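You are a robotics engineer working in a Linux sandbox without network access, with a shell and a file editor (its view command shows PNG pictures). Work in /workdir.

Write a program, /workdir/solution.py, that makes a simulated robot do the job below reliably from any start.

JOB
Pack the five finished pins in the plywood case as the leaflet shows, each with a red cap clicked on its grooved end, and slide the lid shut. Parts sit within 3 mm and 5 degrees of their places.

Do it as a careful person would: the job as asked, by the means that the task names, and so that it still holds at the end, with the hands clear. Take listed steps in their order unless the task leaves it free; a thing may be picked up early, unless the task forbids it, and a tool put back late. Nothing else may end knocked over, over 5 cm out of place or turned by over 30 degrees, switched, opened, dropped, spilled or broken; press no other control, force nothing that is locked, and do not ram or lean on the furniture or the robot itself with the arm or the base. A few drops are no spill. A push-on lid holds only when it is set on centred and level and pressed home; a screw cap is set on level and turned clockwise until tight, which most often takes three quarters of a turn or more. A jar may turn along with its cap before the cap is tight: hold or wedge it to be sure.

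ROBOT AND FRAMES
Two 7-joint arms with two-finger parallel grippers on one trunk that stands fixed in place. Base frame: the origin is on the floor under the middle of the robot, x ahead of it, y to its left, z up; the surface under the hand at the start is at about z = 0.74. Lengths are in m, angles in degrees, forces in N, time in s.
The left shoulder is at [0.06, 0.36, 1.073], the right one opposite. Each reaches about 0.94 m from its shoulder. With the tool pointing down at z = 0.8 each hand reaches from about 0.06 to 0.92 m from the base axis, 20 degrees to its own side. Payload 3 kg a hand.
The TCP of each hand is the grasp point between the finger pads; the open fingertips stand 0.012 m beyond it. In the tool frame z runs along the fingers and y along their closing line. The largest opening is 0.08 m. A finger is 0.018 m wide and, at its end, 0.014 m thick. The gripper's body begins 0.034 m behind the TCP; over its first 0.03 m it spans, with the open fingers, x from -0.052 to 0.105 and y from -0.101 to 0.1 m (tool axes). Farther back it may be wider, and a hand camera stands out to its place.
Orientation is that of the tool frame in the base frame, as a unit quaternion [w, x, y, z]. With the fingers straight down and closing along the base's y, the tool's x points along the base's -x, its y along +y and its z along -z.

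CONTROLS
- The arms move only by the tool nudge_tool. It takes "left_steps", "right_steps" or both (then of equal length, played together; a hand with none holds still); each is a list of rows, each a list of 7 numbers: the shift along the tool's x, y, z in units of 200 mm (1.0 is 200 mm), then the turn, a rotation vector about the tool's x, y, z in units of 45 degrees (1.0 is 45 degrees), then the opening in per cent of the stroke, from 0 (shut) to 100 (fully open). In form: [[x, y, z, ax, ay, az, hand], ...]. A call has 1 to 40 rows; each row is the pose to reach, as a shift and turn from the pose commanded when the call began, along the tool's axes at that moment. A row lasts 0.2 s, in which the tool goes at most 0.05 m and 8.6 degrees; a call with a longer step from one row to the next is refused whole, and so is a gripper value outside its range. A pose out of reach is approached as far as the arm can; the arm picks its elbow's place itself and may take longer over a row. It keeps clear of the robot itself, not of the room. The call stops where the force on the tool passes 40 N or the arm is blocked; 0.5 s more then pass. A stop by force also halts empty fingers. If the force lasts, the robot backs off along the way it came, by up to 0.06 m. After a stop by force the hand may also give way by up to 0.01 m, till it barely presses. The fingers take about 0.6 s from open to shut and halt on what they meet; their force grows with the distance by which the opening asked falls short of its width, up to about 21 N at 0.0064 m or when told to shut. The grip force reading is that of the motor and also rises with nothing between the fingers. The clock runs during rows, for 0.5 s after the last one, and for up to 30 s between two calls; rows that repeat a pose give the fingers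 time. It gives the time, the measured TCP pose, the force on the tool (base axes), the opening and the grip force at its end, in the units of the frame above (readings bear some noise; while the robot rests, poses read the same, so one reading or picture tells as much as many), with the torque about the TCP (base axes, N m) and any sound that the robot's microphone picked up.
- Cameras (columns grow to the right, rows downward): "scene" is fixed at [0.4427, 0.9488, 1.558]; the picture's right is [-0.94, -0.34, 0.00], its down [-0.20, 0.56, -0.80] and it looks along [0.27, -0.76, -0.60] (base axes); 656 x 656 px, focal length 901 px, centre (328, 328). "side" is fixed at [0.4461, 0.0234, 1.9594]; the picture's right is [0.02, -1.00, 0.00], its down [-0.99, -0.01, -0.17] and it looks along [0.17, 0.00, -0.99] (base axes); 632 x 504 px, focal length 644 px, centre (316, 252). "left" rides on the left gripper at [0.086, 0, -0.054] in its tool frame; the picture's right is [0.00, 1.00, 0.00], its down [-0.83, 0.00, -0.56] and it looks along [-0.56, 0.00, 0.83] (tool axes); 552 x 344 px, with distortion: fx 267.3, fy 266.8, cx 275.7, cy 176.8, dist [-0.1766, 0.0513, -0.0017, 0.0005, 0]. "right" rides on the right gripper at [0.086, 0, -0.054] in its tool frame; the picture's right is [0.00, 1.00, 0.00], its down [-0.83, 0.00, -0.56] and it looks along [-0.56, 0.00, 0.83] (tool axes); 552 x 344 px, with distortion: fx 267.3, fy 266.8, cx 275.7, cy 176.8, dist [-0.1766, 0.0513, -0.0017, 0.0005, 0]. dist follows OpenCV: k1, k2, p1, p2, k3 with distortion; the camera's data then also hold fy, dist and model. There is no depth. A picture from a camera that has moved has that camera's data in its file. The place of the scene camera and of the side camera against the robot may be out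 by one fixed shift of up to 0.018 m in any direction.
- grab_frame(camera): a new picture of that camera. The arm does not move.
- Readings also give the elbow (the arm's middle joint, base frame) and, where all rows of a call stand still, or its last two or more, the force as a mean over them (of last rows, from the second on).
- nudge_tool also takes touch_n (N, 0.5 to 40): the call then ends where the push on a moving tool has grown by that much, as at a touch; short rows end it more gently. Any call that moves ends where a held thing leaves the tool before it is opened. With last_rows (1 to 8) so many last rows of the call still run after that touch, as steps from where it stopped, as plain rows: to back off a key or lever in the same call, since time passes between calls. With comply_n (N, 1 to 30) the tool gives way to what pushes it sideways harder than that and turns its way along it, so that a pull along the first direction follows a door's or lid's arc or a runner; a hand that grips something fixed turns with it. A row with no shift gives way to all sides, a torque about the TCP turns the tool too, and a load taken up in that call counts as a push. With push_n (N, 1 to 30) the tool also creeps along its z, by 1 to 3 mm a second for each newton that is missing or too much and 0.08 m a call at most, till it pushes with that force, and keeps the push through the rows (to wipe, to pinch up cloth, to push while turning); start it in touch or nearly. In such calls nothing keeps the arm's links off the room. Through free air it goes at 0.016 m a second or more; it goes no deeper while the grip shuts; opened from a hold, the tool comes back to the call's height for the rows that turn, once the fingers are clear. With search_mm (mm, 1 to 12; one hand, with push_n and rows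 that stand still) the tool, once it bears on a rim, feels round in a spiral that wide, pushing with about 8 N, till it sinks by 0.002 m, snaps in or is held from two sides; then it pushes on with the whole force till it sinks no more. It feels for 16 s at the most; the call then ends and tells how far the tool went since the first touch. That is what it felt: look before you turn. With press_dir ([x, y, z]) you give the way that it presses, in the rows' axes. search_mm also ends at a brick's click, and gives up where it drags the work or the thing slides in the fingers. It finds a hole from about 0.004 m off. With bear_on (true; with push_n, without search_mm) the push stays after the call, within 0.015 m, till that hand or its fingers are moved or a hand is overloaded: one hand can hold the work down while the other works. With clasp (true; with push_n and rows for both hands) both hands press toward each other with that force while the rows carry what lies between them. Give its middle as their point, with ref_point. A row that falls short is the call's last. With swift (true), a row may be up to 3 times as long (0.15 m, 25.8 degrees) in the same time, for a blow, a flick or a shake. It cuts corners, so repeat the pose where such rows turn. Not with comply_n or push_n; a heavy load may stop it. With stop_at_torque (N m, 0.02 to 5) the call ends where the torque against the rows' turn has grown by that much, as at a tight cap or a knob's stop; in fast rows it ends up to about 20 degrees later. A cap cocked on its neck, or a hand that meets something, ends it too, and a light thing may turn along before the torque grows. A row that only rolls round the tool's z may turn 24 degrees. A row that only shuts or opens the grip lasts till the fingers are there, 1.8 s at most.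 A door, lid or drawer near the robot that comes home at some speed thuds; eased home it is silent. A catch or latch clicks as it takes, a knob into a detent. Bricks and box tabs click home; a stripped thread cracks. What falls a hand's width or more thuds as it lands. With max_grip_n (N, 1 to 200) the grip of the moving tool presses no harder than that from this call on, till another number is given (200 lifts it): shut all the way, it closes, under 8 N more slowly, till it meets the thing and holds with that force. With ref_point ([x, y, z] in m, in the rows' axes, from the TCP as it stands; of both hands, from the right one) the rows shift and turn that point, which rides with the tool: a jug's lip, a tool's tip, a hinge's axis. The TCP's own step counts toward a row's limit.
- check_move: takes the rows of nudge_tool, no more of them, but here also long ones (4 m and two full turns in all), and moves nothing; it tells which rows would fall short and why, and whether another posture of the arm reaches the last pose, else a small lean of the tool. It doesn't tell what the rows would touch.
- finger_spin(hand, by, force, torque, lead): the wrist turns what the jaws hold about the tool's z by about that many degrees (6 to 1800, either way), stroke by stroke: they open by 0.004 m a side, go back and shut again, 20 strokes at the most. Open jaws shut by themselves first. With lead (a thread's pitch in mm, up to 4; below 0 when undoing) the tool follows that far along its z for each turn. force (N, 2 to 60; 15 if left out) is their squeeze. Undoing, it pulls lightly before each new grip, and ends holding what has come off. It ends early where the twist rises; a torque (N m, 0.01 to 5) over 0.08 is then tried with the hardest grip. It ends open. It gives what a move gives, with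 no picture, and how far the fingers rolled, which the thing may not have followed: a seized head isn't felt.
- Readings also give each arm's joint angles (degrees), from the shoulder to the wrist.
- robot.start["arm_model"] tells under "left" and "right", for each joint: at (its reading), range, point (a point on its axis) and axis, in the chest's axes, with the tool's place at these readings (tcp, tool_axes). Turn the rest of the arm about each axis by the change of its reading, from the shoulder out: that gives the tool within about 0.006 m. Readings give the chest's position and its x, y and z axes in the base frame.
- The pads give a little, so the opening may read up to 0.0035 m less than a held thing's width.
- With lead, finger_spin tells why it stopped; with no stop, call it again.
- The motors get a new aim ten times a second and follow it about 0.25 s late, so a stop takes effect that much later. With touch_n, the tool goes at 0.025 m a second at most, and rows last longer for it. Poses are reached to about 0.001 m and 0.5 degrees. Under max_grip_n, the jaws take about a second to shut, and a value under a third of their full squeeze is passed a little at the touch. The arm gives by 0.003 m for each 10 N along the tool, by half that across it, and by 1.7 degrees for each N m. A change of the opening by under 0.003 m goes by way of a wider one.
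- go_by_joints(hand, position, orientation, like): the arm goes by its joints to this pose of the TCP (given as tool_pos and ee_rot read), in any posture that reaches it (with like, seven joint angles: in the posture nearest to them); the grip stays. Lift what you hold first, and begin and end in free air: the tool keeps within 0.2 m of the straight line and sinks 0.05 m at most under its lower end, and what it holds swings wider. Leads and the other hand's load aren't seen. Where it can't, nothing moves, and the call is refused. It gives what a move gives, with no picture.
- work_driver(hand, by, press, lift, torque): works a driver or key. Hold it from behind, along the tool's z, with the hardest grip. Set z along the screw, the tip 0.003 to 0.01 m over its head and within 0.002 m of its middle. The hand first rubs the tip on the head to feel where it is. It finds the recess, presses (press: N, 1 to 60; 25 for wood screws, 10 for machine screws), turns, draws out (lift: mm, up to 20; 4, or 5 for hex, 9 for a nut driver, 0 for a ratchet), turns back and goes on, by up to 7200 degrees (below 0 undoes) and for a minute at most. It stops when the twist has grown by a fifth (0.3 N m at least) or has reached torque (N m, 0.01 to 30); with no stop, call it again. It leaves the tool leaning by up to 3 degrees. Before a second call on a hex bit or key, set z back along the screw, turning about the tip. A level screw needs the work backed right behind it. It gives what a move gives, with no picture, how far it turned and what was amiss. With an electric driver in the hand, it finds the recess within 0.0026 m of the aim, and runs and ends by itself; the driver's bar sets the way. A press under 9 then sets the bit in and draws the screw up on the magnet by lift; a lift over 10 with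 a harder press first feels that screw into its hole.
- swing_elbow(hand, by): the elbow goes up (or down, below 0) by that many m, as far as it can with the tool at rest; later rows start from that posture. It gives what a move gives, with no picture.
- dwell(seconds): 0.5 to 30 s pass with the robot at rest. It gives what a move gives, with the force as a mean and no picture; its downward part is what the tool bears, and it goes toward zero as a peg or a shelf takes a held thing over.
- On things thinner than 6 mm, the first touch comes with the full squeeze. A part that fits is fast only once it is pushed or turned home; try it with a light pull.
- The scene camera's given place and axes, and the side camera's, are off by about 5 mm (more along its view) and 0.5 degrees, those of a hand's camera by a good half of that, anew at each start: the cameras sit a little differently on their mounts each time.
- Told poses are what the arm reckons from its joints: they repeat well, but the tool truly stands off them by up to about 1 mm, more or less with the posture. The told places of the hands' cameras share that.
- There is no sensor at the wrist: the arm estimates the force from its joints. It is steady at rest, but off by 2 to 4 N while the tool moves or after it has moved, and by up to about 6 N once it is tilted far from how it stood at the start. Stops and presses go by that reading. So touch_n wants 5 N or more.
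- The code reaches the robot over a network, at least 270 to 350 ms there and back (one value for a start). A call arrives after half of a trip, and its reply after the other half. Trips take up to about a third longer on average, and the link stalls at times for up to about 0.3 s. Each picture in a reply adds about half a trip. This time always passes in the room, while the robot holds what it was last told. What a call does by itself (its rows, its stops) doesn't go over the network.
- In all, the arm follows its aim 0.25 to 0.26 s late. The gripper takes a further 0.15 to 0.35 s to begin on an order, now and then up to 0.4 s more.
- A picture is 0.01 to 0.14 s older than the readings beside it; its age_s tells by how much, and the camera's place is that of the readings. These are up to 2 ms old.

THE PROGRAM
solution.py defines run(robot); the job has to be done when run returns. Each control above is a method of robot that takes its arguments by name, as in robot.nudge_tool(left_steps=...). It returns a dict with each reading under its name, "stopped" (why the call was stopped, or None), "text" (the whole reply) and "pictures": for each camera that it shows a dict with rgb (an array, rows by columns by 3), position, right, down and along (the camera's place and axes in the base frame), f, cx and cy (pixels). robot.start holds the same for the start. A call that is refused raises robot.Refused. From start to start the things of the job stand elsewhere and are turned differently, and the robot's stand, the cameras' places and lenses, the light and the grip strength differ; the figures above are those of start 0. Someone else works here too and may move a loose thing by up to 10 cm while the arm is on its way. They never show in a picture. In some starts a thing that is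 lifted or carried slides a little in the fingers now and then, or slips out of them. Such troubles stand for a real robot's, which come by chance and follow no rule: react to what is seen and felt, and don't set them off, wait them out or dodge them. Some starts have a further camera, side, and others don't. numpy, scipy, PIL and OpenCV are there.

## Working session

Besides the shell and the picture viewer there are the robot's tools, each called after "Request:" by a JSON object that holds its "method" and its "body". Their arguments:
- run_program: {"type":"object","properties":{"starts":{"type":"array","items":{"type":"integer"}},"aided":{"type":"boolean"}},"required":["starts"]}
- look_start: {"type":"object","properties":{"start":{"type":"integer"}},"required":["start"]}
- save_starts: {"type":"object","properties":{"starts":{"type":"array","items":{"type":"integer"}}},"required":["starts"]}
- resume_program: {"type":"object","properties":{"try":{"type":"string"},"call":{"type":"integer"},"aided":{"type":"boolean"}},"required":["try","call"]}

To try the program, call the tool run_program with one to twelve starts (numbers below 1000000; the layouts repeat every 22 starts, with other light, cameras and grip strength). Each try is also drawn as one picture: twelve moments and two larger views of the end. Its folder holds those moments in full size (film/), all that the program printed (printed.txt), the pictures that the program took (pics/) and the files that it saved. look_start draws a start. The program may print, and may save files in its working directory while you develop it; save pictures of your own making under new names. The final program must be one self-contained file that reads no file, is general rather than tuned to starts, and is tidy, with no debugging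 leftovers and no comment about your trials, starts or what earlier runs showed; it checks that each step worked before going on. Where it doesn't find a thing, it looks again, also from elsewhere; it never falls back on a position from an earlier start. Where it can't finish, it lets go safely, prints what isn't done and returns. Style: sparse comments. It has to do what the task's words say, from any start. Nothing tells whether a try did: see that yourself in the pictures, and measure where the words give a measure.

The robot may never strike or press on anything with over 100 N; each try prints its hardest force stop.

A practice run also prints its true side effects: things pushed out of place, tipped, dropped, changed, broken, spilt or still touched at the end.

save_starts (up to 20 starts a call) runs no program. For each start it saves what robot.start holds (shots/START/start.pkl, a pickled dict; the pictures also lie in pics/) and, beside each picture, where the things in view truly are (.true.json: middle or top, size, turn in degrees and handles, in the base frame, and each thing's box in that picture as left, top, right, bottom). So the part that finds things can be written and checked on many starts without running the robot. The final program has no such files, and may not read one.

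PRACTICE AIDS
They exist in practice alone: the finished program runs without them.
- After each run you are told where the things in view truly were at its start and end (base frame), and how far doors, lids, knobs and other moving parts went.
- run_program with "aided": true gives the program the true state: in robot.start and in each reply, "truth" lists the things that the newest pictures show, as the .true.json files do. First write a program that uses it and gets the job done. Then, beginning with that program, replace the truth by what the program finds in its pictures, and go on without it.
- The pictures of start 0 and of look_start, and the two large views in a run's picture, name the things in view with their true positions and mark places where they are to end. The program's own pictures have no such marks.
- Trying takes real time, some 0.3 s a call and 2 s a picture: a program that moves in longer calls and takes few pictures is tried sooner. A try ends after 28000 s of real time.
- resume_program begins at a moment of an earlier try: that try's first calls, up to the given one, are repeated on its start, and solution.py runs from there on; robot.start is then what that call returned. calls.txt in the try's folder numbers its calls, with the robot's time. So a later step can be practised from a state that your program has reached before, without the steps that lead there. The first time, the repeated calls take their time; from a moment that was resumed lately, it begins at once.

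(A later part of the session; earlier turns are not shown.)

```bash
cd /workdir; cat src/e_arm.py
```

```text
# ---------------------------------------------------------------- the arms

class Setback(Exception):
    """A step went wrong in a way that another attempt may mend; it may put a thing's place in doubt."""

    def __init__(self, reason, doubted=None):
        super().__init__(reason)
        self.doubted = doubted


class Impasse(Exception):
    """The job cannot go on."""


@dataclass
class Load:
    """What a hand holds, and its pose in the tool's frame. A handy load can be packed as it is held."""
    kind: str
    grip: np.ndarray
    width: float
    handy: bool = True
    pass_on: bool = False


HAND_BOXES = [((-24, -102, -50), (24, 102, -34)), ((-35, -104, -130), (35, 104, -50)), ((-53, -25, -130), (0, 25, -55)),
              ((0, -22, -130), (106, 22, -34)), ((-60, -60, -270), (60, 60, -130))]
FINGER_STEPS = [(15, -6, 12), (19, -12, -6), (23, -18, -12), (27, -34, -18)]
WRIST_BACK, WRIST_ASIDE, EASY_STRETCH, FULL_STRETCH = 207.0, 88.0, 692.0, 711.0


def hand_boxes(opening):
    return np.array(HAND_BOXES + [((-9.5, low, z0), (9.5, low + thick, z1)) for thick, z0, z1 in FINGER_STEPS
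                                  for low in (opening / 2, -opening / 2 - thick)])


def clearance(tool, opening, points):
    """The least distance from the hand to the points."""
    points = points[np.linalg.norm(points - apply(tool, (0, 0, -90)), axis=1) < 180]
    if not len(points):
        return np.inf
    low, high = np.moveaxis(hand_boxes(opening)[:, :, None], 1, 0)
    local = apply(inv(tool), points)
    beyond = np.maximum(low - local, local - high)
    return float((np.linalg.norm(beyond.clip(0), axis=2) + beyond.max(2).clip(None, 0)).min())


def over_table(tool, opening):
    """The height of the hand's lowest point."""
    return tool[2, 3] - TABLE + (hand_boxes(opening) * tool[2, :3]).min(1).sum(1).min()


class Arm:
    def __init__(self, robot, side):
        self.robot, self.side, self.sign = robot, side, 1 if side == 'left' else -1
        self.model, self.chest = robot.start['arm_model'][side], shift(*1000 * np.array(robot.start['chest position']))
        self.chest[:3, :3] = np.array(robot.start['chest axes']).T
        self.shoulder = apply(self.chest, 1000 * np.array(self.model['point'][0]))
        self.mount, self.table, self.load, self.jaws = ORIGIN, None, None, 80.0
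        self.rest = on_table(500, 480 * self.sign) @ shift(z=310) @ DOWN
        self.read(robot.start)
        self.camera = inv(self.tool) @ Shot.told_pose(robot.start['pictures'].get(side) or self.picture())

    def read(self, reply):
        w, x, y, z = reply[self.side + '_ee_rot']
        self.tool = shift(*1000 * np.array(reply[self.side + '_tool_pos']))
        self.tool[:3, :3] = Rotation.from_quat([x, y, z, w]).as_matrix()
        self.opening, self.joints = 1000 * reply[self.side + '_width'], np.array(reply[self.side + '_joint angles'])
        self.stopped, self.heard = reply.get('stopped'), str(reply.get('heard') or '')
        if self.load and self.opening < self.load.width - 3.5:
            fallen, self.load = self.held(), None
            raise Setback(f'the {fallen.kind} left the fingers', fallen)

    def held(self):
        return Thing(self.load.kind, self.tool @ self.load.grip)

    def holding(self, pose):
        """The tool's pose that puts the load at a pose."""
        return pose @ inv(self.load.grip)

    def picture(self):
        return self.robot.grab_frame(camera=self.side)['pictures'][self.side]

    def look(self):
        picture = self.picture()
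        self.tool = Shot.told_pose(picture) @ inv(self.camera)
        shot = Shot(picture, self.tool, self.opening, self.mount)
        if self.table is None:
            self.table = table_colour(shot)
        return shot

    def stretch(self, tool):
        """How far the wrist has to be from the shoulder for a pose."""
        x, y, z = apply(inv(tool), self.shoulder)
        return float(np.hypot(np.hypot(x, y) - WRIST_ASIDE, z + WRIST_BACK))

    def inward(self, tool):
        """How far a slanted tool points to the inside of the way from the shoulder to the wrist."""
        return self.sign * (self.outward(tool) - bearing(tool[:, 2]))

    def outward(self, tool):
        return bearing(apply(tool, (0, 0, -WRIST_BACK)) - self.shoulder)

    def reaches(self, tool, stretch=EASY_STRETCH + 6):
        # The wrist bends back only a little, so near the shoulder a steep slant has to point outward.
        low, high = (-45, 45) if self.stretch(tool) > 640 else (-100, -35)
        if tool[2, 2] > -0.55 or self.stretch(tool) > stretch or tool[2, 2] > -0.8 and not low < self.inward(tool) < high:
            return False
        return -195 < self.sign * (self.yaw_and_lean(tool)[0] - self.outward(tool)) < 105

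    def wound_up(self):
        return bool(np.abs(self.joints[[0, 2]]).max() > 70)

    def at_a_limit(self):
        return bool(np.abs(self.joints[:, None] - self.model['range']).min() < 3)

    def play(self, steps, **options):
        rows = [[*map(float, step / [200, 200, 200, 45, 45, 45]), self.jaws / 0.8] for step in steps]
        try:
            self.read(self.robot.nudge_tool(**{self.side + '_steps': rows}, **options))
        except self.robot.Refused as refusal:
            raise Setback(f'the {self.side} arm refused a move ({refusal})') from None

    def move(self, *poses, step=42.0, touch=None, **options):
        """Go straight through the poses. False if a touch that was felt for ended it."""
        path, last = [], self.tool
        for pose in poses:
            gap = untwist(inv(last) @ pose)
            count = int(max(np.linalg.norm(gap[:3]) / step, np.linalg.norm(gap[3:]) / 7.5)) + 1
            path += [blend(last, pose, (k + 1) / count) for k in range(count)]
            last = pose
        if touch:
            options['touch_n'] = touch
        else:
            path += [last] * 2
        short = False
        while path:
            steps = [untwist(inv(self.tool) @ pose) for pose in path[:40]]
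            count = next((k for k, s in enumerate(steps) if np.linalg.norm(s[3:]) > 160), len(steps))
            self.play(steps[:count], **options)
            miss, was_short = gaps(self.tool, path[count - 1]), short
            short = np.any(miss > (7, 4))
            if touch and (self.stopped or short):
                return False
            if self.stopped or short and (was_short or np.any(miss > (20, 7))):
                raise Setback(f'the {self.side} arm did not get there ({self.stopped})')
            path = path[count - short:]
        return True

    def settle(self, goal, within=0.3):
        for _ in range(4):
            miss = untwist(inv(self.tool) @ goal)
            if np.linalg.norm(miss[:2]) < within and abs(miss[2]) < 3 * within and np.abs(miss[3:]).max() < within:
                return
            self.move(goal, step=15)

    def set_jaws(self, opening):
        self.jaws = min(float(opening), 80.0)
        if opening:
            self.load = None
        self.play([np.zeros(6)])

    def close_on(self, load):
        self.set_jaws(0)
        if abs(self.opening - load.width + 0.5) > 2:
            raise Setback(f'the fingers did not close on the {load.kind}')
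        self.load = load

    def let_go(self, wider, back=40.0):
        self.set_jaws(self.opening + wider)
        self.move(self.tool @ shift(z=-15), self.within_reach(self.tool @ shift(z=-back)), step=20)

    def within_reach(self, pose):
        inward = unit(np.r_[(self.shoulder - pose[:3, 3])[:2], 0])
        return shift(*1.3 * inward * max(0.0, self.stretch(pose) - FULL_STRETCH + 8)) @ pose

    def rise(self, level):
        if self.tool[2, 3] < level - 1:
            self.move(self.within_reach(raised(self.tool, level - self.tool[2, 3])))

    def yaw_and_lean(self, tool):
        """A pose as a yaw within the wrist's range and a lean from pointing down."""
        up = -tool[:3, 2]
        lean = unit(np.cross([0, 0, 1], up)) * np.degrees(np.arccos(up[2].clip(-1, 1)))
        middle = -60 * self.sign
        return (heading(turn(*-lean) @ tool @ DOWN) - middle + 180) % 360 - 180 + middle, lean

    def travel(self, goal, level):
        """Up to the level, across with the wrist turning the way it can, and down to the goal."""
        start, end = (pose[:3, 3].clip([-np.inf, -np.inf, level], None) for pose in (self.tool, goal))
        (yaw0, lean0), (yaw1, lean1) = self.yaw_and_lean(self.tool), self.yaw_and_lean(goal)
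        parts = np.linspace(0, 1, int(abs(yaw1 - yaw0) / 60) + 2)
        across = [at(start + t * (end - start), turn(*lean0 + t * (lean1 - lean0)) @ turn(z=yaw0 + t * (yaw1 - yaw0)) @ DOWN)
                  for t in parts]
        self.move(*map(self.within_reach, across[int(self.tool[2, 3] >= level):]), goal)

    def forward(self, joints):
        pose = shift(*1000 * np.array(self.model['tcp']))
        pose[:3, :3] = np.array(self.model['tool_axes']).T
        for point, axis, change in list(zip(self.model['point'], self.model['axis'], joints - self.model['at']))[::-1]:
            hinge = shift(*1000 * np.array(point))
            pose = hinge @ turn(*change * unit(np.array(axis))) @ inv(hinge) @ pose
        return self.chest @ pose

    def swing(self, goal, posture, hops=2):
        """Change the arm's posture by its joints, in hops along the straight way to the goal."""
        start, first = self.tool[:3, 3], self.joints
        for part in np.arange(1, hops + 1) / hops:
            like = first + part * (np.array(posture) - first)
            pose = goal if part == 1 else at(start + part * (goal[:3, 3] - start), self.forward(like))
            x, y, z, w = Rotation.from_matrix(pose[:3, :3]).as_quat()
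            try:
                self.read(self.robot.go_by_joints(hand=self.side, position=(pose[:3, 3] / 1000).tolist(),
                                                  orientation=[w, x, y, z], like=like.tolist()))
            except self.robot.Refused as refusal:
                if hops > 4:
                    raise Setback(f'the {self.side} arm cannot change its posture ({refusal})') from None
                return self.swing(goal, posture, hops + 1)
            if self.stopped:
                raise Setback(f'the {self.side} arm did not get there ({self.stopped})')
```

```bash
cd /workdir; cat src/f_bench.py src/g_plans.py
```

```text
# ---------------------------------------------------------------- what is where

def pin_seat(y):
    return shift(-76, y, PIN_LEVEL) @ turn(y=90) @ turn(z=180)


KIT = {'case': 1, 'block': 1, 'lid': 1, 'beech comb': 2, 'black comb': 2, 'cap': 5, 'capped pin': 5}
HOLES, NOTCHES = HOLE_PITCH * np.arange(2, -3, -1), PITCH * np.array([2, -2, 1, -1, 0])
SEATS = {'beech comb': FLOOR, 'black comb': 27.0}
# The parts in the leaflet's order, with their poses in the case's frame.
SEATING = [*[Thing('beech comb', shift(x, 0, SEATS['beech comb'])) for x in (SLOT_X, -SLOT_X)],
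           *[Thing('capped pin', pin_seat(y)) for y in NOTCHES],
           *[Thing('black comb', shift(x, 0, SEATS['black comb'])) for x in (SLOT_X, -SLOT_X)],
           Thing('lid', shift(INNER_X - 83.5, 0, LEDGE))]
# How a packed part is fitted, and how far it may seem off its seat: along and about its own axes.
Check = namedtuple('Check', 'give spans limits least')
COMB_CHECK = Check((0.3, 0.7, 6, 4, 0.5, 0.2), (0, 0, 8, 6, 0, 0), (3, 3, 2.2, 2.2, 5, 5), 0.55)
CHECKS = {'beech comb': COMB_CHECK, 'black comb': COMB_CHECK,
          'capped pin': Check((1, 2, 4, 1, 1, 0), (0, 0, 5, 0, 0, 0), (2.5, 2.5, 4.5, 3, 3, 9), 0.65),
          'lid': Check((6, 1, 1, 0.5, 0.5, 0.5), (8, 0, 0, 0, 0, 0), (2.5, 3, 3, 3, 3, 3), 0.65)}


class Bench:
    """The loose things, the pins left in the block and the parts packed in the case."""

    def __init__(self):
        self.loose, self.packed, self.drawn, self.capped = [], [], 0, False

    def all(self, kind):
        return [thing for thing in self.loose if thing.kind == kind]

    def one(self, kind):
        return self.all(kind)[0]

    def todo(self):
        return [part for part in SEATING if part not in self.packed]

    def hole(self, number):
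        return self.one('block').pose @ shift(0, HOLES[number], PIN_FOOT)

    def pins(self):
        return [Thing('capped pin' if self.capped and k == self.drawn else 'pin', self.hole(k))
                for k in range(self.drawn, len(HOLES)) if self.all('block')]

    def around(self, thing=None):
        contents = [Thing(part.kind, case.pose @ part.pose) for case in self.all('case') for part in self.packed if part is not thing]
        return [other for other in self.loose if other is not thing] + self.pins() + contents

    def cloud(self, thing=None):
        return np.concatenate([np.zeros((0, 3))] + [other.cloud() for other in self.around(thing)])

    def level(self, start, end):
        """A height at which a hand clears everything between two poses."""
        points = self.cloud()
        way = np.linspace(start[:2, 3], end[:2, 3], 12)
        near = np.linalg.norm(points[:, None, :2] - way, axis=2).min(1) < 150
        return points[near, 2].max(initial=TABLE) + 60

    def missing(self, kind):
        """How many of a kind are not accounted for, with both hands empty."""
        in_use = {'cap': self.drawn + self.capped, 'capped pin': len(HOLES) - self.drawn}.get(kind, 0)
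        return KIT[kind] - in_use - sum(thing.kind == kind for thing in self.loose + self.packed)

    def collect(self, shot, table, kinds):
        for kind in filter(self.missing, kinds):
            self.loose += find(shot, table, kind, (740, shot.pose[1, 3] / 2), 380, self.around())[:self.missing(kind)]

    def confirm(self, arm, thing, slack=4.0, shot=None):
        """Correct a thing's place by a picture; a Setback if it is not there or thereabouts."""
        shot, least = shot or arm.look(), SEARCHES[thing.kind].least
        held = [arm.held()] if arm.load else []
        seen = [refit(shot, thing, slack, self.around(thing) + held)]
        if seen[0].score < least + 0.15 and thing.stands():
            seen += find(shot, arm.table, thing.kind, thing.pose[:2, 3], 120, [t for t in self.loose if t is not thing])[:1]
        best = max(seen, key=lambda found: found.score)
        if best.score < least:
            raise Setback(f'the {thing.kind} is not where it was', thing)
        fallen_cap = thing.kind == 'cap' and not thing.stands()
        thing.pose = right_way_round([shot], best.pose, self.around(thing)) if fallen_cap else best.pose

    def offset(self, shots, part):
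        """How far a part is seen off its seat in the case; far off if it is not seen there."""
        check, seat, middle = CHECKS[part.kind], self.one('case').pose @ part.pose, part.shape.middle
        seen = fit(shots, part.kind, seat, check.give, check.spans, middle, self.around(part))
        return untwist(inv(seat @ middle) @ seen.pose @ middle) if seen.score > check.least else np.full(6, np.inf)

    def sits(self, shots, part):
        return bool(np.all(np.abs(self.offset(shots, part)) < CHECKS[part.kind].limits))

    def claim(self, shots, kind):
        """Enter a missing part that is seen in its seat, back in its hole or on its pin. False if there is none."""
        for part in self.todo()[:1]:
            if part.kind == kind and self.sits(shots, part):
                self.packed.append(part)
                return True
        if kind == 'capped pin' and not self.capped:
            pin = fit(shots, kind, self.hole(self.drawn - 1), (1, 1, 1, 1.5, 1.5, 0), (0, 0, 0, 2, 2, 0), others=self.around())
            if pin.score > 0.7:
                self.drawn, self.capped = self.drawn - 1, True
                return True
        if kind == 'cap' and self.pins() and not self.capped:
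            home = self.hole(self.drawn) @ shift(z=CAPPED_LENGTH - 18)
            cap = fit(shots, kind, home @ shift(z=7), (2, 2, 6, 3, 3, 0), (2, 2, 8, 0, 0, 0), others=self.loose)
            if cap.score > SEARCHES[kind].least:
                self.capped = bool(cap.pose[2, 3] < home[2, 3] + 1.5)
                self.loose += [] if self.capped else [Thing(kind, squared(kind, cap.pose))]
                return True
        return False


# ---------------------------------------------------------------- plans

Hold = namedtuple('Hold', 'cost tool opening load')
Grasp = namedtuple('Grasp', 'merit arm thing hold')
HOOK_DEPTH, HOOK_GAP, SKEW_PULL = 6.5, 2.5, 32.0
PIN_GRIP = shift(z=7) @ turn(y=90) @ shift(z=-82)
BY_END, AWKWARD = 1.5 * PITCH, 40.0


def across(arm, x, y, z):
    """The tool pointing down, closing along x, with its camera on the arm's own side."""
    return shift(x, y, z) @ turn(z=-90 * arm.sign) @ DOWN


def comb_load(arm, kind, offset=PITCH / 2, side=0):
    shape = SHAPES[kind]
    width, height = shape.size[[2, 0] if side % 180 else [0, 2]]
    grip = inv(shape.middle @ turn(y=side) @ across(arm, 0, offset * arm.sign, height / 2 + 2))
    return Load(kind, grip, width, not side and offset != BY_END, bool(side) and offset == BY_END)


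def leaned(load, lean):
    """The load with the hand leaning along it, about the lower edge of the fingertips."""
    edge, slight = shift(9.5 * np.sign(lean), 0, 12), abs(lean) < 15
    return Load(load.kind, edge @ turn(y=lean) @ inv(edge) @ load.grip, load.width, load.handy and slight, load.pass_on and slight)


def holds(arm, kind):
    """Ways to hold a thing, with the open tool's pose in its frame."""
    if kind == 'cap':
        for yaw, side, opening in product(range(-180, 180, 15), (0, 12, -12, *range(30, 331, 15)), (38, 27)):
            tool = shift(z=9) @ turn(z=yaw) @ turn(y=side) @ DOWN @ shift(z=-8)
            cost = abs(yaw + 15) / 60 + abs(side) / 3 if side < 15 else 15 + side / 5
            yield Hold(cost + 2 * (opening < 30), tool, opening, Load(kind, inv(tool), 17.0, side < 15 and arm.sign > 0))
    elif kind == 'capped pin':
        for flip, slide, lean in product((0, 180), (0, 7, 14, -14, 28, -28, 42), (0, 12, -12, -30, -42)):
            load = leaned(Load(kind, turn(z=flip) @ shift(x=slide) @ PIN_GRIP, 12.0, not flip and 0 <= slide <= 14), lean)
            for roll, opening in product((0, 9, -9, 18, -18, 30, -30), (34, 24, 19)):
                cost = 10 * (not load.handy) + abs(slide - 5) / 5 + abs(lean) / 5 + abs(roll) / 6 + (34 - opening) / 5
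                yield Hold(cost, turn(z=roll) @ inv(load.grip), opening, load)
    elif kind in SEATS:
        for side, offset, lean in product((0, 90, -90, 180), (PITCH / 2, BY_END, -PITCH / 2), (0, -30, -42)):
            load = leaned(comb_load(arm, kind, offset, side), lean)
            cost = AWKWARD - lean / 5 if lean else 15 + 15 * (offset != BY_END) if side else 5 * (offset < 0) + 16 * (offset == BY_END)
            for flip, roll, wider in product((0, 180), (0, 4, -4, 8, -8), (20, 9)):
                tool = turn(z=flip) @ inv(load.grip) @ moved(ORIGIN, (0, 0, 0, roll, 0, 0), shift(z=8))
                yield Hold(cost + abs(roll) / 3 + 2 * (wider < 10), tool, load.width + wider, load)
    else:
        x, z, opening, width = {'case': (-83.6, 48, 32, 8.75), 'lid': (HANDLE_X, 20, 40, 16.0)}[kind]
        yield Hold(0, across(arm, x, 0, z), opening, Load(kind, inv(across(arm, x, 0, z)), width))


@lru_cache(None)
def ranked_holds(arm, kind):
    return sorted(holds(arm, kind), key=lambda hold: hold.cost)


def best_grasp(arm, thing, obstacles, shunned=()):
    """The roomiest grasp in reach, or None. Tool poses that have failed are shunned."""
    best = None
    for hold in ranked_holds(arm, thing.kind):
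        if best and 10 - hold.cost <= best.merit:
            break
        tool = thing.pose @ hold.tool
        if abs(tool[2, 1]) > 0.5 or not arm.reaches(tool) or over_table(tool, hold.opening) < 0.5:
            continue
        room = min(clearance(tool @ shift(z=-back), hold.opening, obstacles) for back in (0, 20))
        merit = min(room, 10) - hold.cost - 6 * sum(np.all(gaps(tool, pose) < 8) for pose in shunned)
        if room > 1 and (not best or merit > best.merit):
            best = Grasp(merit, arm, thing, hold)
    return best


def pin_release(y):
    """Where a pin is let go. By the walls the hand leans inward, and the pin rolls down the notch."""
    outer = np.sign(y) * (abs(y) > 1.5 * PITCH)
    return shift(0, -3.5 * outer, 2 + 2 * abs(outer)) @ pin_seat(y) @ turn(z=18 * outer)


def work_tools(left, right):
    """The poses, in the case's frame, that ask most of each arm."""
    return ([(left, pin_release(y) @ inv(PIN_GRIP)) for y in NOTCHES[:4]]
            + [(arm, shift(SLOT_X, 0, SEATS[kind]) @ inv(comb_load(arm, kind).grip))
               for arm, kind in ((left, 'black comb'), (right, 'beech comb'))])


def workable(bench, tools, pose, slack=0.0):
    if abs(heading(pose)) > 25 + slack or any(arm.stretch(pose @ tool) > EASY_STRETCH - 4 + slack for arm, tool in tools):
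        return False
    pins = np.concatenate([np.zeros((0, 3))] + [pin.cloud() for pin in bench.pins()])
    return all(clearance(pose @ tool, 16, pins) >= 14 - slack for _, tool in tools)


def in_the_way(things, start, end, margin=6):
    """The things that hinder the case's slide or would be boxed in by it."""
    size, way = SHAPES['case'].size, [slid(start, end, part) for part in (0.2, 0.4, 0.6, 0.8)]
    return [thing for thing in things if any(covers(pose, size, thing.cloud(), margin) for pose in way)
            or covers(end, size, thing.cloud(), 42 if thing.kind == 'cap' else margin + 4)]


def work_place(bench, tools):
    """Where both arms reach all of the case, and the things that have to make way."""
    case, best = bench.one('case'), (1e4, None, None)
    others = [thing for thing in bench.loose if thing is not case]
    places = [on_table(*place) for place in product(range(630, 731, 10), range(-120, 61, 10), range(-24, 25, 6))]
    efforts = [np.abs(untwist(inv(pose) @ case.pose)) @ [0.25, 0.5, 0, 0, 0, 1.5] for pose in places]
    for effort, pose in sorted(zip(efforts, places), key=lambda pair: pair[0]):
        if effort < best[0] and workable(bench, tools, pose):
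            blockers = in_the_way(others, case.pose, pose)
            cost = effort + sum({'block': 1e4, 'lid': 200}.get(thing.kind, 60) for thing in blockers)
            best = min(best, (cost, pose, blockers), key=lambda plan: plan[0])
    if best[1] is None:
        raise Setback('there is no room for the case within reach')
    return best[1:]


def attitudes(load):
    """Orientations of the tool for putting a load down, with their costs: level, and right side up if it can."""
    for azimuth, pitch in product(range(-180, 180, 15), (0, 12, -12, 30, 42, 54)):
        tool = pitched(azimuth, pitch)
        pose = tool @ load.grip
        if load.kind == 'cap':
            cost = 20 * np.degrees(np.arccos(pose[2, 2].clip(-1, 1))) + (0 if pitch < 15 else abs(azimuth - 30))
        elif load.kind == 'capped pin':
            cost = 900 * abs(pose[2, 2]) + 90 * abs(pose[1, 2])
        else:
            cost = 900 * abs(pose[2, 1]) + (abs(heading(pose)) if load.kind == 'lid' else 60 * abs(pose[0, 1]))
        yield cost + abs(pitch), tool


def free_spot(bench, arm, case_goal):
    """The tool's pose that leaves its load out of the case's way, where it can be taken again."""
    load, obstacles = arm.load, np.r_[bench.cloud(), Thing('case', case_goal).cloud()]
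    taken = cKDTree(obstacles[:, :2])
    spots = grid(range(560, 831, 15), range(-60 if load.kind == 'cap' else -480, 481, 15)).reshape(-1, 2)
    plans = [(cost + np.linalg.norm(spot - arm.tool[:2, 3]) + 12 * max(0.0, 45 - room), spot, tool)
             for cost, tool in sorted(attitudes(load), key=lambda pair: pair[0])[:24]
             for spot, room in zip(spots, taken.query(spots)[0]) if room > 22]
    for margin, (_, spot, tool) in product((30, 15), sorted(plans, key=lambda plan: plan[0])):
        part = Thing(load.kind, tool @ load.grip)
        tool = shift(*spot - part.middle()[:2, 3], TABLE - part.lowest()) @ tool
        tool = raised(tool, max(0.0, 1 - over_table(tool, load.width + 10)))
        part.pose = tool @ load.grip
        if (part.cloud()[:, 0].min() > 545 and taken.query(part.cloud()[:, :2])[0].min() > margin
                and (tool[2, 2] < -0.7 or spot[0] < 610) and arm.reaches(tool, EASY_STRETCH)
                and not in_the_way([part], bench.one('case').pose, case_goal) and clearance(tool, 38, obstacles) > 5):
            return tool
    raise Setback(f'there is no room for the {load.kind}')


def meeting(giver, taker):
    """The two tools' poses and the taker's load for passing a comb on, a quarter turn nearer to a hold from the top."""
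    kind, plans = giver.load.kind, []
    for yaw, side, flip in product((0, 180), (0, 90, -90), (0, 180)):
        giving = turn(x=-45 * giver.sign) @ turn(z=yaw) @ DOWN
        giving = shift(*np.array([580, 0, TABLE + 190]) - (giving @ giver.load.grip)[:3, 3]) @ giving
        load = comb_load(taker, kind, BY_END, side)
        taking = giving @ giver.load.grip @ turn(z=flip) @ inv(load.grip)
        if taking[2, 2] < -0.5 and taking[1, 2] * giver.sign > 0.5 and apart(giving, taking) > BY_END:
            plans.append((abs(side), giving, taking, load))
    return min(plans, key=lambda plan: plan[0])[1:]


def footing(bar):
    """The frame on the table under a comb or a lying pin, with y along it."""
    along = bar.pose[:, 2 if bar.kind == 'capped pin' else 1]
    return on_table(*bar.middle()[:2, 3], bearing(along) % 180 - 90)


def hook(bar, along, skew, pitch, gap=0.0):
    """Open fingers swung forward, their tips behind a bar's top edge; with a skew, only the farther one."""
    back, _, top = apply(inv(footing(bar)), bar.cloud()).max(0) if bar.kind in SEATS else (5, 0, 11)
    edge = footing(bar) @ shift(back + gap, along, top)
    return edge @ pitched(skew, pitch) @ shift(9, -40 * np.sign(skew), HOOK_DEPTH / np.cos(np.radians(pitch)) - 12)


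def best_hook(arm, bar, obstacles):
    """The easiest hook, or None. At a pitch over 42 degrees the wrist would come down on things."""
    spots = (-12, 12, -48, 48) if bar.kind == 'beech comb' else (0, -12, 12, -28, 28, -48, 48)
    ways = [*product((0, -16, 16, -28, 28), [0], (30, 36, 42)), *product(spots, (-20, 20, -28, 28, -36, 36), (36, 42))]
    plans = []
    for along, skew, pitch in ways:
        tool = hook(bar, along, skew, pitch, HOOK_GAP)
        if arm.stretch(tool) <= FULL_STRETCH and arm.inward(tool) < 27 and clearance(tool, 80, obstacles) > 0.5:
            strain = max(0.0, arm.stretch(tool) - EASY_STRETCH) ** 2 / 8 + max(0.0, arm.inward(tool) - 10)
            plans.append((strain + abs(along) * (0.7 if skew else 0.15) + abs(skew) / 3 + pitch / 10, along, skew, pitch))
    return min(plans)[1:] if plans else None


def dragged(bar, move):
    """A bar after a move that is given in its footing."""
    return Thing(bar.kind, footing(bar) @ move @ inv(footing(bar)) @ bar.pose)


def rake_goal(arm, bar, along, obstacles):
    """The move that brings a bar to a near place on the robot's side where it can be grasped; or None."""
    foot, best = footing(bar), (-np.inf, None)
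    for x, y, yaw in product(range(10, 161, 5), (0, -20, 20), (0, -8, 8, -16, 16)):
        cost = x / 15 + abs(y) / 20 + abs(yaw) / 10
        if max(abs(y), abs(yaw)) > x / 3 or 10 - cost < best[0]:
            continue
        move = inv(foot) @ shift(-x, y) @ foot @ turn(z=yaw)
        there = dragged(bar, move)
        if covers(foot @ move, (12, 169), obstacles, 4) or clearance(hook(there, along, 0, 30), 80, obstacles) <= 3:
            continue
        grasp = best_grasp(arm, Thing(bar.kind, shift(x=4) @ there.pose), obstacles)
        if grasp and grasp.merit - cost > best[0] and best_grasp(arm, there, obstacles):
            best = (grasp.merit - cost, move)
    return best[1]


def rake_plan(arm, bar, bench):
    """The hook for a bar on the table and the move that the bar will make; or None."""
    hooked = bar.kind not in ('cap', 'lid') and bar.lowest() < TABLE + 3 and best_hook(arm, bar, bench.cloud())
    if not hooked:
        return None
    along, skew, _ = hooked
    share = SKEW_PULL / (1 + (along / 45) ** 2)
    move = shift(x=-share) @ turn(z=np.degrees(share * along / 45 ** 2)) if skew else rake_goal(arm, bar, along, bench.cloud(bar))
    return None if move is None else (*hooked, move)


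def presses(thing):
    """Poses of the shut fingers that bear on top of a thing, the most upright first."""
    along, cloud = thing.pose[:3, 2 if thing.kind == 'capped pin' else 1], thing.cloud()
    for pitch, offset in product((0, 15, 30, 42), [0] if thing.kind == 'cap' else (16, -16, 48, -48)):
        point = thing.middle()[:3, 3] + offset * along
        distances = np.linalg.norm(cloud[:, :2] - point[:2], axis=1)
        point[2] = cloud[distances < distances.min() + 6, 2].max()
        for azimuth in range(0, 360, 15):
            yield at(point, pitched(azimuth, pitch)) @ shift(x=9 * (pitch > 0), z=-12)


def free_run(thing, way, others):
    """How far a thing can slide that way before it meets another or nears the table's edge."""
    steps, sky = np.arange(0, 241, 5), np.array([0, 0, 1e5])
    points = thing.cloud() + [0, 0, 3] + steps[:, None, None] * way
    points = points.reshape(-1, 3)
    under = np.any([other.shape.hides(apply(inv(other.pose), points), sky @ other.pose[:3, :3]) for other in others], axis=0)
    hindered = (under | ~over_the_table(points, -30)).reshape(len(steps), -1).sum(1)
    return steps[np.argmax(np.r_[hindered[1:] > np.minimum.accumulate(hindered)[:-1], True])]


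def drag_plan(arms, thing, bench):
    """The arm, its pose on the thing and the shortest slide after which the thing can be grasped; or None."""
    obstacles, others, slides = bench.cloud(thing), bench.around(thing), []
    starts = [(arm, tool) for tool in presses(thing) for arm in arms
              if arm.reaches(tool, FULL_STRETCH - 4) and clearance(tool, 0, obstacles) > 1.5]
    rolls = thing.shape.turned and abs(thing.pose[2, 2]) < 0.9
    for angle in bearing(thing.pose[:, 2]) + np.array([0, 180, 15, -15, 165, 195]) if rolls else range(0, 360, 15):
        way = turn(z=angle)[:3, 0]
        slides += [(length, way) for length in range(15, free_run(thing, way, others) - 4, 15)]
    for length, way in sorted(slides, key=lambda slide: slide[0]) if starts else ():
        places = [Thing(thing.kind, shift(*(length - back) * way) @ thing.pose) for back in (0, 8)]
        if any(all(best_grasp(arm, place, obstacles) for place in places) for arm in arms):
            for arm, tool in starts:
                stations = [shift(*part * length * way) @ tool for part in np.linspace(1, 0, length // 15, endpoint=False)]
                if all(arm.reaches(pose, FULL_STRETCH - 4) and clearance(pose, 0, obstacles) > 1.5 for pose in stations):
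                    return arm, tool, length * way
    return None
```

```bash
cd /workdir; cat src/h_job.py
```

```text
# ---------------------------------------------------------------- moving about and looking

# Hand poses for looking: x, y toward the arm's own side, height, yaw toward that side.
CASE_VIEWS = [(660, 20, 290, 0), (740, 110, 230, 75), (790, 150, 230, 145)]
TABLE_VIEWS = [(800, 330, 260, 90), (545, 240, 280, 0), (660, 20, 290, 0), (760, 260, 290, 10), (600, 330, 260, 90),
               (700, 400, 300, 50), (700, 200, 260, 150)]
TABLE_PATCHES = [(x, y, TABLE + 30) for y in (100, -100, 300, -300, 480, -480) for x in (620, 840)]
SIDE_POSTURE, LAYING_POSTURE = (-35, 55, 40, 105, 135, 50, -25), (22, 60, 13, 70, -15, 51, -142)
REST_POSTURE, SWING_LEVEL = (0, -10, 0, 135, 0, 55, 0), TABLE + 290


class Scout:
    def __init__(self, robot):
        self.left, self.right, self.bench = Arm(robot, 'left'), Arm(robot, 'right'), Bench()
        self.sides = {self.left: ('block', 'black comb', 'cap', 'capped pin'), self.right: ('case', 'lid', 'beech comb')}
        self.leads = {kind: [] for kind in KIT}

    def other(self, arm):
        return self.left if arm is self.right else self.right

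    def arm_for(self, kind):
        return self.left if kind in self.sides[self.left] else self.right

    def park(self, arm):
        if apart(arm.tool, arm.rest) > 10:
            arm.travel(arm.rest, TABLE + 280)
        if arm.wound_up():
            arm.swing(arm.rest, REST_POSTURE, 1)

    def upright(self, arm):
        if arm.tool[2, 2] > -0.5:
            arm.rise(SWING_LEVEL)
            arm.swing(at((690, 100, SWING_LEVEL), pitched(0, 0)), LAYING_POSTURE)

    def go(self, arm, goal, level=None):
        self.park(self.other(arm))
        if arm.wound_up():
            self.park(arm)
        arm.travel(goal, level or self.bench.level(arm.tool, goal))

    def look_from(self, arm, tool, level=None):
        if not arm.load:
            arm.jaws = 80.0
        self.go(arm, tool, level)
        return arm.look()

    def view(self, arm, x, y, height, yaw):
        return self.look_from(arm, on_table(x, arm.sign * y, -arm.sign * yaw) @ shift(z=height) @ DOWN, TABLE + 225)

    def calibrate(self, arm):
        shots = [self.view(arm, *view) for view in CASE_VIEWS]
        for shot in shots:
            for seen in find(shot, arm.table, 'case', (760, 0), 300)[:1]:
                mount, case, scatter = calibrate(shots, seen.pose)
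                if case.score > 0.65 and scatter < 0.6:
                    arm.mount = mount
                    self.bench.loose = [thing for thing in self.bench.loose if thing.kind != 'case'] + [case]
                    return
        raise Setback('the case is not plain to see')

    def survey(self, arm, kinds):
        for view in TABLE_VIEWS:
            if any(map(self.bench.missing, kinds)):
                self.bench.collect(self.view(arm, *view), arm.table, kinds)

    def doubt(self, thing):
        """Note that a part has to be looked for anew; the case and the block are looked for at once."""
        bench, kind = self.bench, thing.kind
        thing = thing if kind in STRAYS else bench.one(kind)
        bench.loose = [other for other in bench.loose if other is not thing]
        if kind in STRAYS:
            self.leads[kind] = [(*thing.middle()[:2, 3], TABLE + 30)] + self.leads[kind][:1]
            return
        try:
            self.survey(self.arm_for(kind), [kind])
            self.survey(self.other(self.arm_for(kind)), [kind])
        finally:
            bench.loose += [thing] * bench.missing(kind)

    def review(self, shots, parts=()):
        """Whether those packed parts, and the packed pins in plain view, sit in their places."""
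        bench, before = self.bench, len(self.bench.packed)
        for part in list(bench.packed):
            there = Thing(part.kind, bench.one('case').pose @ part.pose)
            axis = apply(there.pose, [(6, 0, z) for z in range(5, 150, 10)])
            plain = part.kind == 'capped pin' and any(shot.sees(axis, bench.around(part)).mean() > 0.7 for shot in shots)
            if (plain or part in parts) and not bench.sits(shots, part):
                bench.packed.remove(part)
                self.doubt(there)
        return len(bench.packed) == before

    def look_round(self, place, height):
        """Three pictures of a place from different sides, from no lower than the height."""
        arm, shots = self.left if place[1] > -30 else self.right, []
        for yaw in (0, 75, 150):
            tools = [on_table(min(place[0], 850), place[1], -arm.sign * yaw) @ shift(-0.22 * h, 0, h) @ DOWN
                     for h in range(height, 331, 15)]
            tool = next(tool for tool in map(arm.within_reach, tools) if clearance(tool, 80, self.bench.cloud()) > 40)
            shots.append(self.look_from(arm, tool, max(tool[2, 3], self.bench.level(arm.tool, tool))))
        for thing in self.bench.loose:
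            if np.hypot(*thing.pose[:2, 3] - place[:2]) < 250:
                with suppress(Setback):
                    self.bench.confirm(arm, thing, 6, max(shots, key=lambda shot: shot.sees(thing.cloud()).mean()))
        return shots, arm.table

    def hunt(self, kind):
        """Look for a missing part where it was last, then all over the table: from afar first, then closely."""
        bench = self.bench
        for place in self.leads[kind] + TABLE_PATCHES:
            seen = find_stray(*self.look_round(place, 260), kind, place, bench.around())
            if seen or place in self.leads[kind]:
                place = (*seen.middle()[:2, 3], place[2]) if seen else place
                shots, table = self.look_round(place, 135)
                if not bench.claim(shots, kind):
                    seen = find_stray(shots, table, kind, place, bench.around())
                    if not seen:
                        continue
                    bench.loose.append(seen)
                return self.review(shots)
        raise Impasse(f'a {kind} is nowhere to be seen')

    def account(self):
        """Find whatever is not accounted for."""
        for arm, kinds in self.sides.items():
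            if arm.mount is ORIGIN:
                self.calibrate(arm)
                self.survey(arm, kinds)
        if self.bench.missing('block'):
            self.survey(self.right, ['block'])
            self.survey(self.left, ['block'])
        if self.bench.missing('block'):
            raise Impasse('the block with the pins is nowhere to be seen')
        for kind in STRAYS:
            while self.bench.missing(kind) > 0:
                self.hunt(kind)


# ---------------------------------------------------------------- taking and putting down

class Handler(Scout):
    def __init__(self, robot):
        super().__init__(robot)
        self.tools, self.home, self.shunned = work_tools(self.left, self.right), None, []

    def choose_grasp(self, things):
        arm = self.arm_for(things[0].kind)
        grasps = [best_grasp(hand, thing, self.bench.cloud(thing), self.shunned)
                  for thing in things for hand in ([arm] if thing.stands() and thing.pose[1, 3] * arm.sign > 0 else self.sides)]
        return max(filter(None, grasps), key=lambda grasp: grasp.merit + 12 * (grasp.arm is arm), default=None)

    def grasp(self, arm, thing):
        """Look at a thing from just above it and close the fingers on it."""
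        for _ in range(4):
            grasp = best_grasp(arm, thing, self.bench.cloud(thing), self.shunned)
            if not grasp:
                raise Setback(f'the {thing.kind} cannot be grasped where it is')
            before, arm.jaws = thing.pose, grasp.hold.opening
            self.go(arm, thing.pose @ grasp.hold.tool @ shift(z=-50))
            self.bench.confirm(arm, thing, 6)
            if apart(before, thing.pose) < 4:
                break
        else:
            raise Setback(f'the {thing.kind} does not stay where it is', thing)
        tool = thing.pose @ grasp.hold.tool
        try:
            arm.move(tool @ shift(z=-28))
            if not arm.move(tool, step=5, touch=10):
                raise Setback(f'the fingers met something by the {thing.kind}')
            arm.close_on(copy(grasp.hold.load))
        except Setback as setback:
            self.shunned.append(tool)
            raise Setback(str(setback), thing) from None
        if not arm.load.handy:
            self.shunned.append(tool)

    def take(self, arm, thing):
        self.grasp(arm, thing)
        self.bench.loose.remove(thing)
        self.lift(arm)

    def lift(self, arm):
        if arm.load.kind == 'lid':
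            case = self.bench.one('case').pose
            x, y, z = (inv(case) @ arm.held().pose)[:3, 3]
            if -163 < x < 0 and abs(y) < 8 and abs(z - LEDGE) < 4:
                arm.move(case @ shift(x=-166 - x) @ inv(case) @ arm.tool, step=5, touch=20)
        arm.move(arm.within_reach(raised(arm.tool, 40)), step=20)

    def check_load(self, arm, shot):
        """Measure how the load sits between the fingers."""
        seen, slips = fit_held(shot, arm.load.kind, arm.load.grip)
        if seen.score < SLIPS[seen.kind].least:
            raise Setback(f'the {seen.kind} is not plain to see in the fingers')
        arm.load.grip = inv(arm.tool) @ seen.pose
        if np.any(slips > (13, 4.5, 8)):
            raise Setback(f'the {seen.kind} has shifted in the fingers')

    def put_down(self, arm, case_goal=None):
        tool = free_spot(self.bench, arm, self.bench.one('case').pose if case_goal is None else case_goal)
        self.go(arm, raised(tool, 20))
        arm.move(raised(tool, -0.5), step=4, touch=8)
        part = Thing(arm.load.kind, squared(arm.load.kind, tool @ arm.load.grip, 12))
        arm.let_go(10)
        self.bench.loose.append(part)
        if part.kind == 'cap' and not part.stands():
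            self.doubt(part)

    def hand_over(self, giver):
        """Pass a comb that is held from its side or from below to the other hand."""
        taker, kind = self.other(giver), giver.load.kind
        giving, taking, load = meeting(giver, taker)
        self.go(giver, giving, giving[2, 3] + 40)
        taker.jaws = load.width + 24
        taker.travel(taking @ shift(z=-55), TABLE + 280)
        seen = fit([taker.look()], kind, giver.held().pose, (2, 4, 2, 3, 1, 3), (3, 8, 3, 0, 0, 0), SHAPES[kind].middle)
        if seen.score > SEARCHES[kind].least:
            taking = seen.pose @ inv(giver.held().pose) @ taking
        taker.move(taking @ shift(z=-28))
        if not taker.move(taking, step=5, touch=10):
            raise Setback(f'the fingers met something by the {kind}')
        taker.close_on(load)
        giver.let_go(24, 60)
        self.park(giver)
        return taker

    def rake(self, bar):
        """Draw a bar that is out of reach nearer with the tips of the open fingers. False if there is no way."""
        arm, bench = self.left if bar.middle()[1, 3] > 0 else self.right, self.bench
        plan = rake_plan(arm, bar, bench)
        if plan:
            self.look_from(arm, shift(-45, 0, 65) @ hook(bar, *plan[:3]))
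            bench.confirm(arm, bar, 6)
            plan = rake_plan(arm, bar, bench)
        if not plan:
            return False
        along, skew, pitch, move = plan
        start = hook(bar, along, skew, pitch, HOOK_GAP)
        arm.move(shift(-20, 0, 50) @ start, raised(start, 22))
        if not arm.move(start, step=5, touch=8):
            raise Setback(f'the fingers met something behind the {bar.kind}', bar)
        if skew:
            arm.move(hook(bar, along, skew, pitch, -SKEW_PULL), step=4, touch=20)
        else:
            way = [hook(dragged(bar, slid(ORIGIN, move, t)), along, 0, pitch + t * (30 - pitch)) for t in (0, 0.3, 0.6, 1)]
            arm.move(*way, step=5, touch=20)
        bar.pose = dragged(bar, move).pose
        arm.move(shift(2, 0, 3) @ arm.tool, raised(arm.tool, 50), shift(-45, 0, 70) @ arm.tool, step=20)
        bench.confirm(arm, bar, 8)
        return True

    def drag(self, thing):
        """Slide a thing out into the open with the shut fingers bearing on it. False if there is no way."""
        plan = drag_plan(self.sides, thing, self.bench)
        if not plan:
            return False
        arm, start, slide = plan
        arm.jaws = 0.0
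        self.go(arm, raised(start, 25))
        self.doubt(thing)
        if not arm.move(raised(start, -6), step=3, touch=6):
            arm.move(shift(*slide) @ arm.tool, step=6, push_n=8, press_dir=(-arm.tool[2, :3]).tolist())
            self.doubt(Thing(thing.kind, shift(*slide) @ thing.pose))
        arm.move(arm.within_reach(raised(arm.tool, 40)), step=20)
        return True

    def tackle(self, things):
        """Take one of the things, or move one to where it can be taken. False if there is no way."""
        grasp, nearest = self.choose_grasp(things), min(things, key=lambda thing: thing.middle()[0, 3])
        if (not grasp or grasp.hold.cost > AWKWARD) and self.rake(nearest):
            return True
        if not grasp:
            return self.drag(nearest)
        self.take(grasp.arm, grasp.thing)
        return True

    def fetch(self, kind):
        """Get a part into a hand as it has to be held for packing; returns that arm. What has fallen comes first."""
        for _ in range(10):
            self.account()
            things = self.bench.all(kind)
            groups = [[thing for thing in things if thing.stands() == stands] for stands in (False, True)]
            if not any(map(self.tackle, filter(None, groups))):
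                raise Setback(f'no {kind} can be grasped where it is', *things[:1])
            for arm in [arm for arm in self.sides if arm.load]:
                while arm.load.pass_on:
                    arm = self.hand_over(arm)
                if arm.load.handy:
                    return arm
                self.put_down(arm)
        raise Setback(f'no {kind} can be grasped as it has to be')

    def bring_case(self):
        """Slide the case to where both arms reach all of it."""
        arm, case = self.right, self.bench.one('case')
        for _ in range(4):
            if workable(self.bench, self.tools, case.pose, 8):
                return case
            goal, blockers = work_place(self.bench, self.tools)
            for thing in blockers:
                grasp = self.choose_grasp([thing])
                if not grasp:
                    raise Setback(f"the {thing.kind} cannot be taken out of the case's way", thing)
                self.take(grasp.arm, thing)
                self.put_down(grasp.arm, goal)
            before = case.pose
            self.grasp(arm, case)
            if apart(before, case.pose) < 10 or not in_the_way([t for t in self.bench.loose if t is not case], case.pose, goal):
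                self.home = case.pose if self.home is None else self.home
                arm.move(raised(arm.holding(goal), 0.5), step=12)
                case.pose = goal
            arm.let_go(20)
            arm.move(case.pose @ across(arm, -30, 0, 130))
            self.bench.confirm(arm, case, 12)
        raise Setback('the case does not stay within reach')

    def hover(self, arm, thing, over):
        """Hold the load over a thing and measure both; over() gives the tool's pose."""
        for _ in range(3):
            before = thing.pose
            self.go(arm, over())
            shot = arm.look()
            self.check_load(arm, shot)
            self.bench.confirm(arm, thing, 4, shot)
            if thing.kind == 'case' and not workable(self.bench, self.tools, thing.pose, 14):
                raise Setback('the case is out of reach')
            if apart(before, thing.pose) < 6:
                return shot
        raise Setback(f'the {thing.kind} does not stay where it is', thing)

    def draw_back(self):
        """Bring the hands clear. They keep a part that they hold."""
        for arm in sorted(self.sides, key=lambda arm: bool(arm.load)):
            if arm.tool[2, 3] < TABLE + 220:
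                if arm.load and arm.load.kind != 'case':
                    self.lift(arm)
                else:
                    arm.let_go(10 if arm.jaws == 0 else 0, 30)
                arm.rise(TABLE + 225)
            self.upright(arm)
            if arm.at_a_limit():
                arm.swing(arm.rest, REST_POSTURE, 1)

    def empty_hands(self):
        for arm in self.sides:
            if arm.load:
                self.put_down(arm)
```

```bash
cd /workdir; cat src/i_job.py
```

```text
# ---------------------------------------------------------------- the leaflet's steps

COMB_TILT = 7.8


class Job(Handler):
    def check_packed(self, arm, part):
        shot = arm.look()
        self.bench.packed.append(part)
        with suppress(Setback):
            self.bench.confirm(arm, self.bench.one('case'), 6, shot)
        if not self.review([shot], [part]):
            raise Setback(f'not all is in its place after the {part.kind} was let go')

    def lower_comb(self, arm, case, part):
        """Lower a comb into its slot; returns how far the place where it is held stays over its seat."""
        slot, _, seat = part.pose[:3, 3]

        def by_end(nudge, height, tilt=COMB_TILT, aside=0.0):
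            reach = INNER_Y + nudge - 16 * np.sin(np.radians(tilt))
            end = shift(slot + aside, arm.sign * reach, height) @ turn(x=-arm.sign * tilt)
            return arm.holding(case.pose @ end @ shift(y=-arm.sign * 84.5))

        def proud():
            return apply(arm.tool, (0, 0, 6))[2] - apply(inv(arm.load.grip), (0, 0, 6))[2] - TABLE - seat

        # One end goes in first and keeps nudging its wall, so that the other clears rim and ledge.
        # A beech comb is then turned level; a black one levels itself, turning between the pads.
        arm.move(by_end(-2.5, RIM + 6), step=15)
        if part.kind == 'beech comb':
            levelling = [by_end(2 + t, 42 - t, COMB_TILT * (1 - t)) for t in np.linspace(0, 1, 4)]
            way = [by_end(-2.5, 42), by_end(-1.5, 42), *levelling, by_end(2.4, 40, 0), by_end(2.4, seat - 3, 0)]
            arm.move(*way, step=3, touch=16)
            return proud()
        sunk = seat - 2.5 - (84.5 + arm.load.grip[0, 3]) * np.sin(np.radians(COMB_TILT))
        arm.move(by_end(-2.5, RIM - 4), step=4, touch=16)
        way = (-2, 47), (2, 43.5), (4.5, 30), (5.5, sunk)
        arm.move(*[by_end(nudge, height, aside=0.5) for nudge, height in way], step=3, touch=16)
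        for nudge, aside in ((6, 3.5), (7, -2.5)):
            if 4 < proud() < 19:
                down = by_end(nudge, sunk, aside=aside)
                arm.move(raised(down, arm.tool[2, 3] - down[2, 3] + 2))
                arm.move(down, step=3, touch=16)
        return proud()

    def pack_comb(self, part):
        case, arm, slot = self.bring_case(), self.fetch(part.kind), part.pose[0, 3]
        self.hover(arm, case, lambda: arm.holding(case.pose @ shift(slot, 0, RIM + 25)))
        # A comb that bears on the tops of the ribs slips in between them once it is free.
        if self.lower_comb(arm, case, part) > 16:
            raise Setback(f'the {part.kind} does not go down in its slot')
        arm.let_go(8, 60)
        arm.move(raised(arm.tool, 40), case.pose @ shift(slot - 20, 0, 135) @ DOWN)
        self.check_packed(arm, part)

    def cap_pin(self):
        arm, bench = self.fetch('cap'), self.bench
        block = bench.one('block')

        def over(pin, height):
            facing = turn(z=heading(block.pose) - 15 - arm.yaw_and_lean(arm.holding(ORIGIN))[0])
            return arm.holding(at(apply(pin, (0, 0, PIN_LENGTH + height)), facing))

        shot = self.hover(arm, block, lambda: over(bench.hole(bench.drawn), 24))
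        pin = fit([shot], 'pin', bench.hole(bench.drawn), (1, 1, 0, 1.5, 1.5, 0), (0, 0, 0, 2, 2, 0), others=[block, arm.held()])
        if pin.score < 0.55:
            raise Setback('the next pin is not plain to see', block)
        arm.move(over(pin.pose, 5), step=10)
        arm.settle(over(pin.pose, 5))
        arm.move(over(pin.pose, -18), step=5, touch=12)
        if 'snap' not in arm.heard:
            raise Setback('the cap did not click')
        bench.capped = True
        arm.let_go(10)

    def side_pose(self, pin):
        obstacles = np.concatenate([t.cloud() for t in self.bench.around() if apart(t.pose, pin) > 3 or t.kind == 'block'])
        tools = [at(pin[:3, 3], turn(z=azimuth + 180)) @ inv(PIN_GRIP) for azimuth in (-50, -60, -40, -70, -30)]
        return max(tools, key=lambda tool: min(4, *[clearance(tool @ shift(z=-back), 36, obstacles) for back in (0, 45)]))

    def draw_pin(self):
        """Take the capped pin out of the block from the side and turn it level."""
        arm, bench = self.left, self.bench
        block, hole = bench.one('block'), bench.hole(bench.drawn)
        ready = self.side_pose(hole) @ shift(z=-45)
        self.park(self.right)
        arm.jaws = 36.0
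        arm.rise(SWING_LEVEL)
        arm.swing(raised(ready, SWING_LEVEL - ready[2, 3]), SIDE_POSTURE)
        arm.move(ready)
        pin = fit([arm.look()], 'capped pin', hole, (3, 3, 0.5, 1.5, 1.5, 0), (3, 3, 0, 0, 0, 0), others=[block])
        if pin.score < 0.6:
            raise Setback('the capped pin is not where it was', block)
        tool = shift(*apply(pin.pose, (0, 0, 82)) - apply(hole, (0, 0, 82))) @ ready @ shift(z=45)
        arm.move(tool @ shift(z=-25))
        if not arm.move(tool, step=5, touch=10):
            raise Setback('the fingers met something by the pin', block)
        arm.close_on(Load('capped pin', PIN_GRIP, 12.0))
        bench.drawn, bench.capped = bench.drawn + 1, False
        arm.move(raised(arm.tool, 35), step=10)
        self.upright(arm)
        return arm

    def pack_pin(self, part):
        bench, case = self.bench, self.bench.one('case')
        # A pin that has fallen out of the fingers' reach waits until the block is empty, unless it is in the case.
        loose = [pin for pin in bench.all(part.kind)
                 if not bench.pins() or covers(case.pose, case.shape.size, pin.cloud(), 0) or self.choose_grasp([pin])]
        if not loose and not bench.capped:
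            self.cap_pin()
        case = self.bring_case()
        arm, release = self.fetch(part.kind) if loose else self.draw_pin(), pin_release(part.pose[1, 3])
        self.hover(arm, case, lambda: arm.holding(case.pose @ raised(release, 65)))
        tool = arm.holding(case.pose @ release)
        arm.move(raised(tool, 38), step=15)
        arm.settle(raised(tool, 38), 0.5)
        if not arm.move(tool, step=5, touch=8):
            raise Setback('the hand met something on the way into the case')
        arm.let_go(3.7, 65)
        self.check_packed(arm, part)

    def shut_lid(self, part):
        case, bench = self.bring_case(), self.bench
        arm = self.fetch('lid')

        def by_nose(x, height, dip=0.0):
            return arm.holding(case.pose @ shift(x, 0, LEDGE + height) @ turn(y=dip) @ shift(x=-83.5))

        self.hover(arm, case, lambda: by_nose(150, 60))
        arm.move(by_nose(-83, 40), by_nose(-83, 10, 2))
        arm.move(by_nose(-83, -1, 2), step=4)
        arm.move(by_nose(-68, -0.5, 2), by_nose(-55, 0.5), by_nose(INNER_X + 2, 0.5), step=5, touch=20)
        for _ in range(3):
            shot = arm.look()
            bench.confirm(arm, case, 6, shot)
            if bench.sits([shot], part):
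                break
            arm.move(by_nose(INNER_X + 4, 0.5), step=5, touch=25)
        else:
            raise Setback('the lid does not shut')
        self.push_home(arm, case)
        arm.let_go(16, 70)
        self.check_packed(arm, part)

    def push_home(self, arm, case):
        """Push the case back to where it stood, by the handle of its shut lid."""
        if self.home is None or (inv(case.pose) @ self.home)[0, 3] < 5:
            return
        others = [thing for thing in self.bench.loose if thing is not case]
        for pose in (slid(case.pose, self.home, part) for part in np.linspace(1, 0.1, 19)):
            tool = pose @ inv(case.pose) @ arm.tool
            if arm.stretch(tool) < EASY_STRETCH and not in_the_way(others, case.pose, pose, 2):
                arm.move(tool, step=8)
                case.pose = pose
                return

    def pack_next(self):
        part = self.bench.todo()[0]
        {'capped pin': self.pack_pin, 'lid': self.shut_lid}.get(part.kind, self.pack_comb)(part)

    def work(self):
        """Pack part after part; after a setback draw back, empty the hands and see where things are."""
        setbacks, doubted, unsettled = Counter(), [], False
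        while self.bench.todo():
            try:
                if unsettled:
                    self.draw_back()
                    while doubted:
                        self.doubt(doubted.pop())
                    self.empty_hands()
                self.account()
                unsettled = False
                if self.bench.todo():
                    self.pack_next()
            except Setback as setback:
                print(f'Setback: {setback}.')
                unsettled = True
                doubted += filter(None, [setback.doubted])
                setbacks[len(self.bench.packed)] += 1
                if max(setbacks.values()) > 8 or sum(setbacks.values()) > 24:
                    raise Impasse('there were too many setbacks') from None

    def finish(self):
        for step in (self.draw_back, self.empty_hands, self.draw_back):
            with suppress(Setback):
                step()


def run(robot):
    job = Job(robot)
    try:
        job.work()
    except Impasse as reason:
        left = Counter(part.kind for part in job.bench.todo())
        print(f'Not done, as {reason}. Still to go in: ' + ', '.join(f'{count} x {kind}' for kind, count in left.items()) + '.')
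    job.finish()
```

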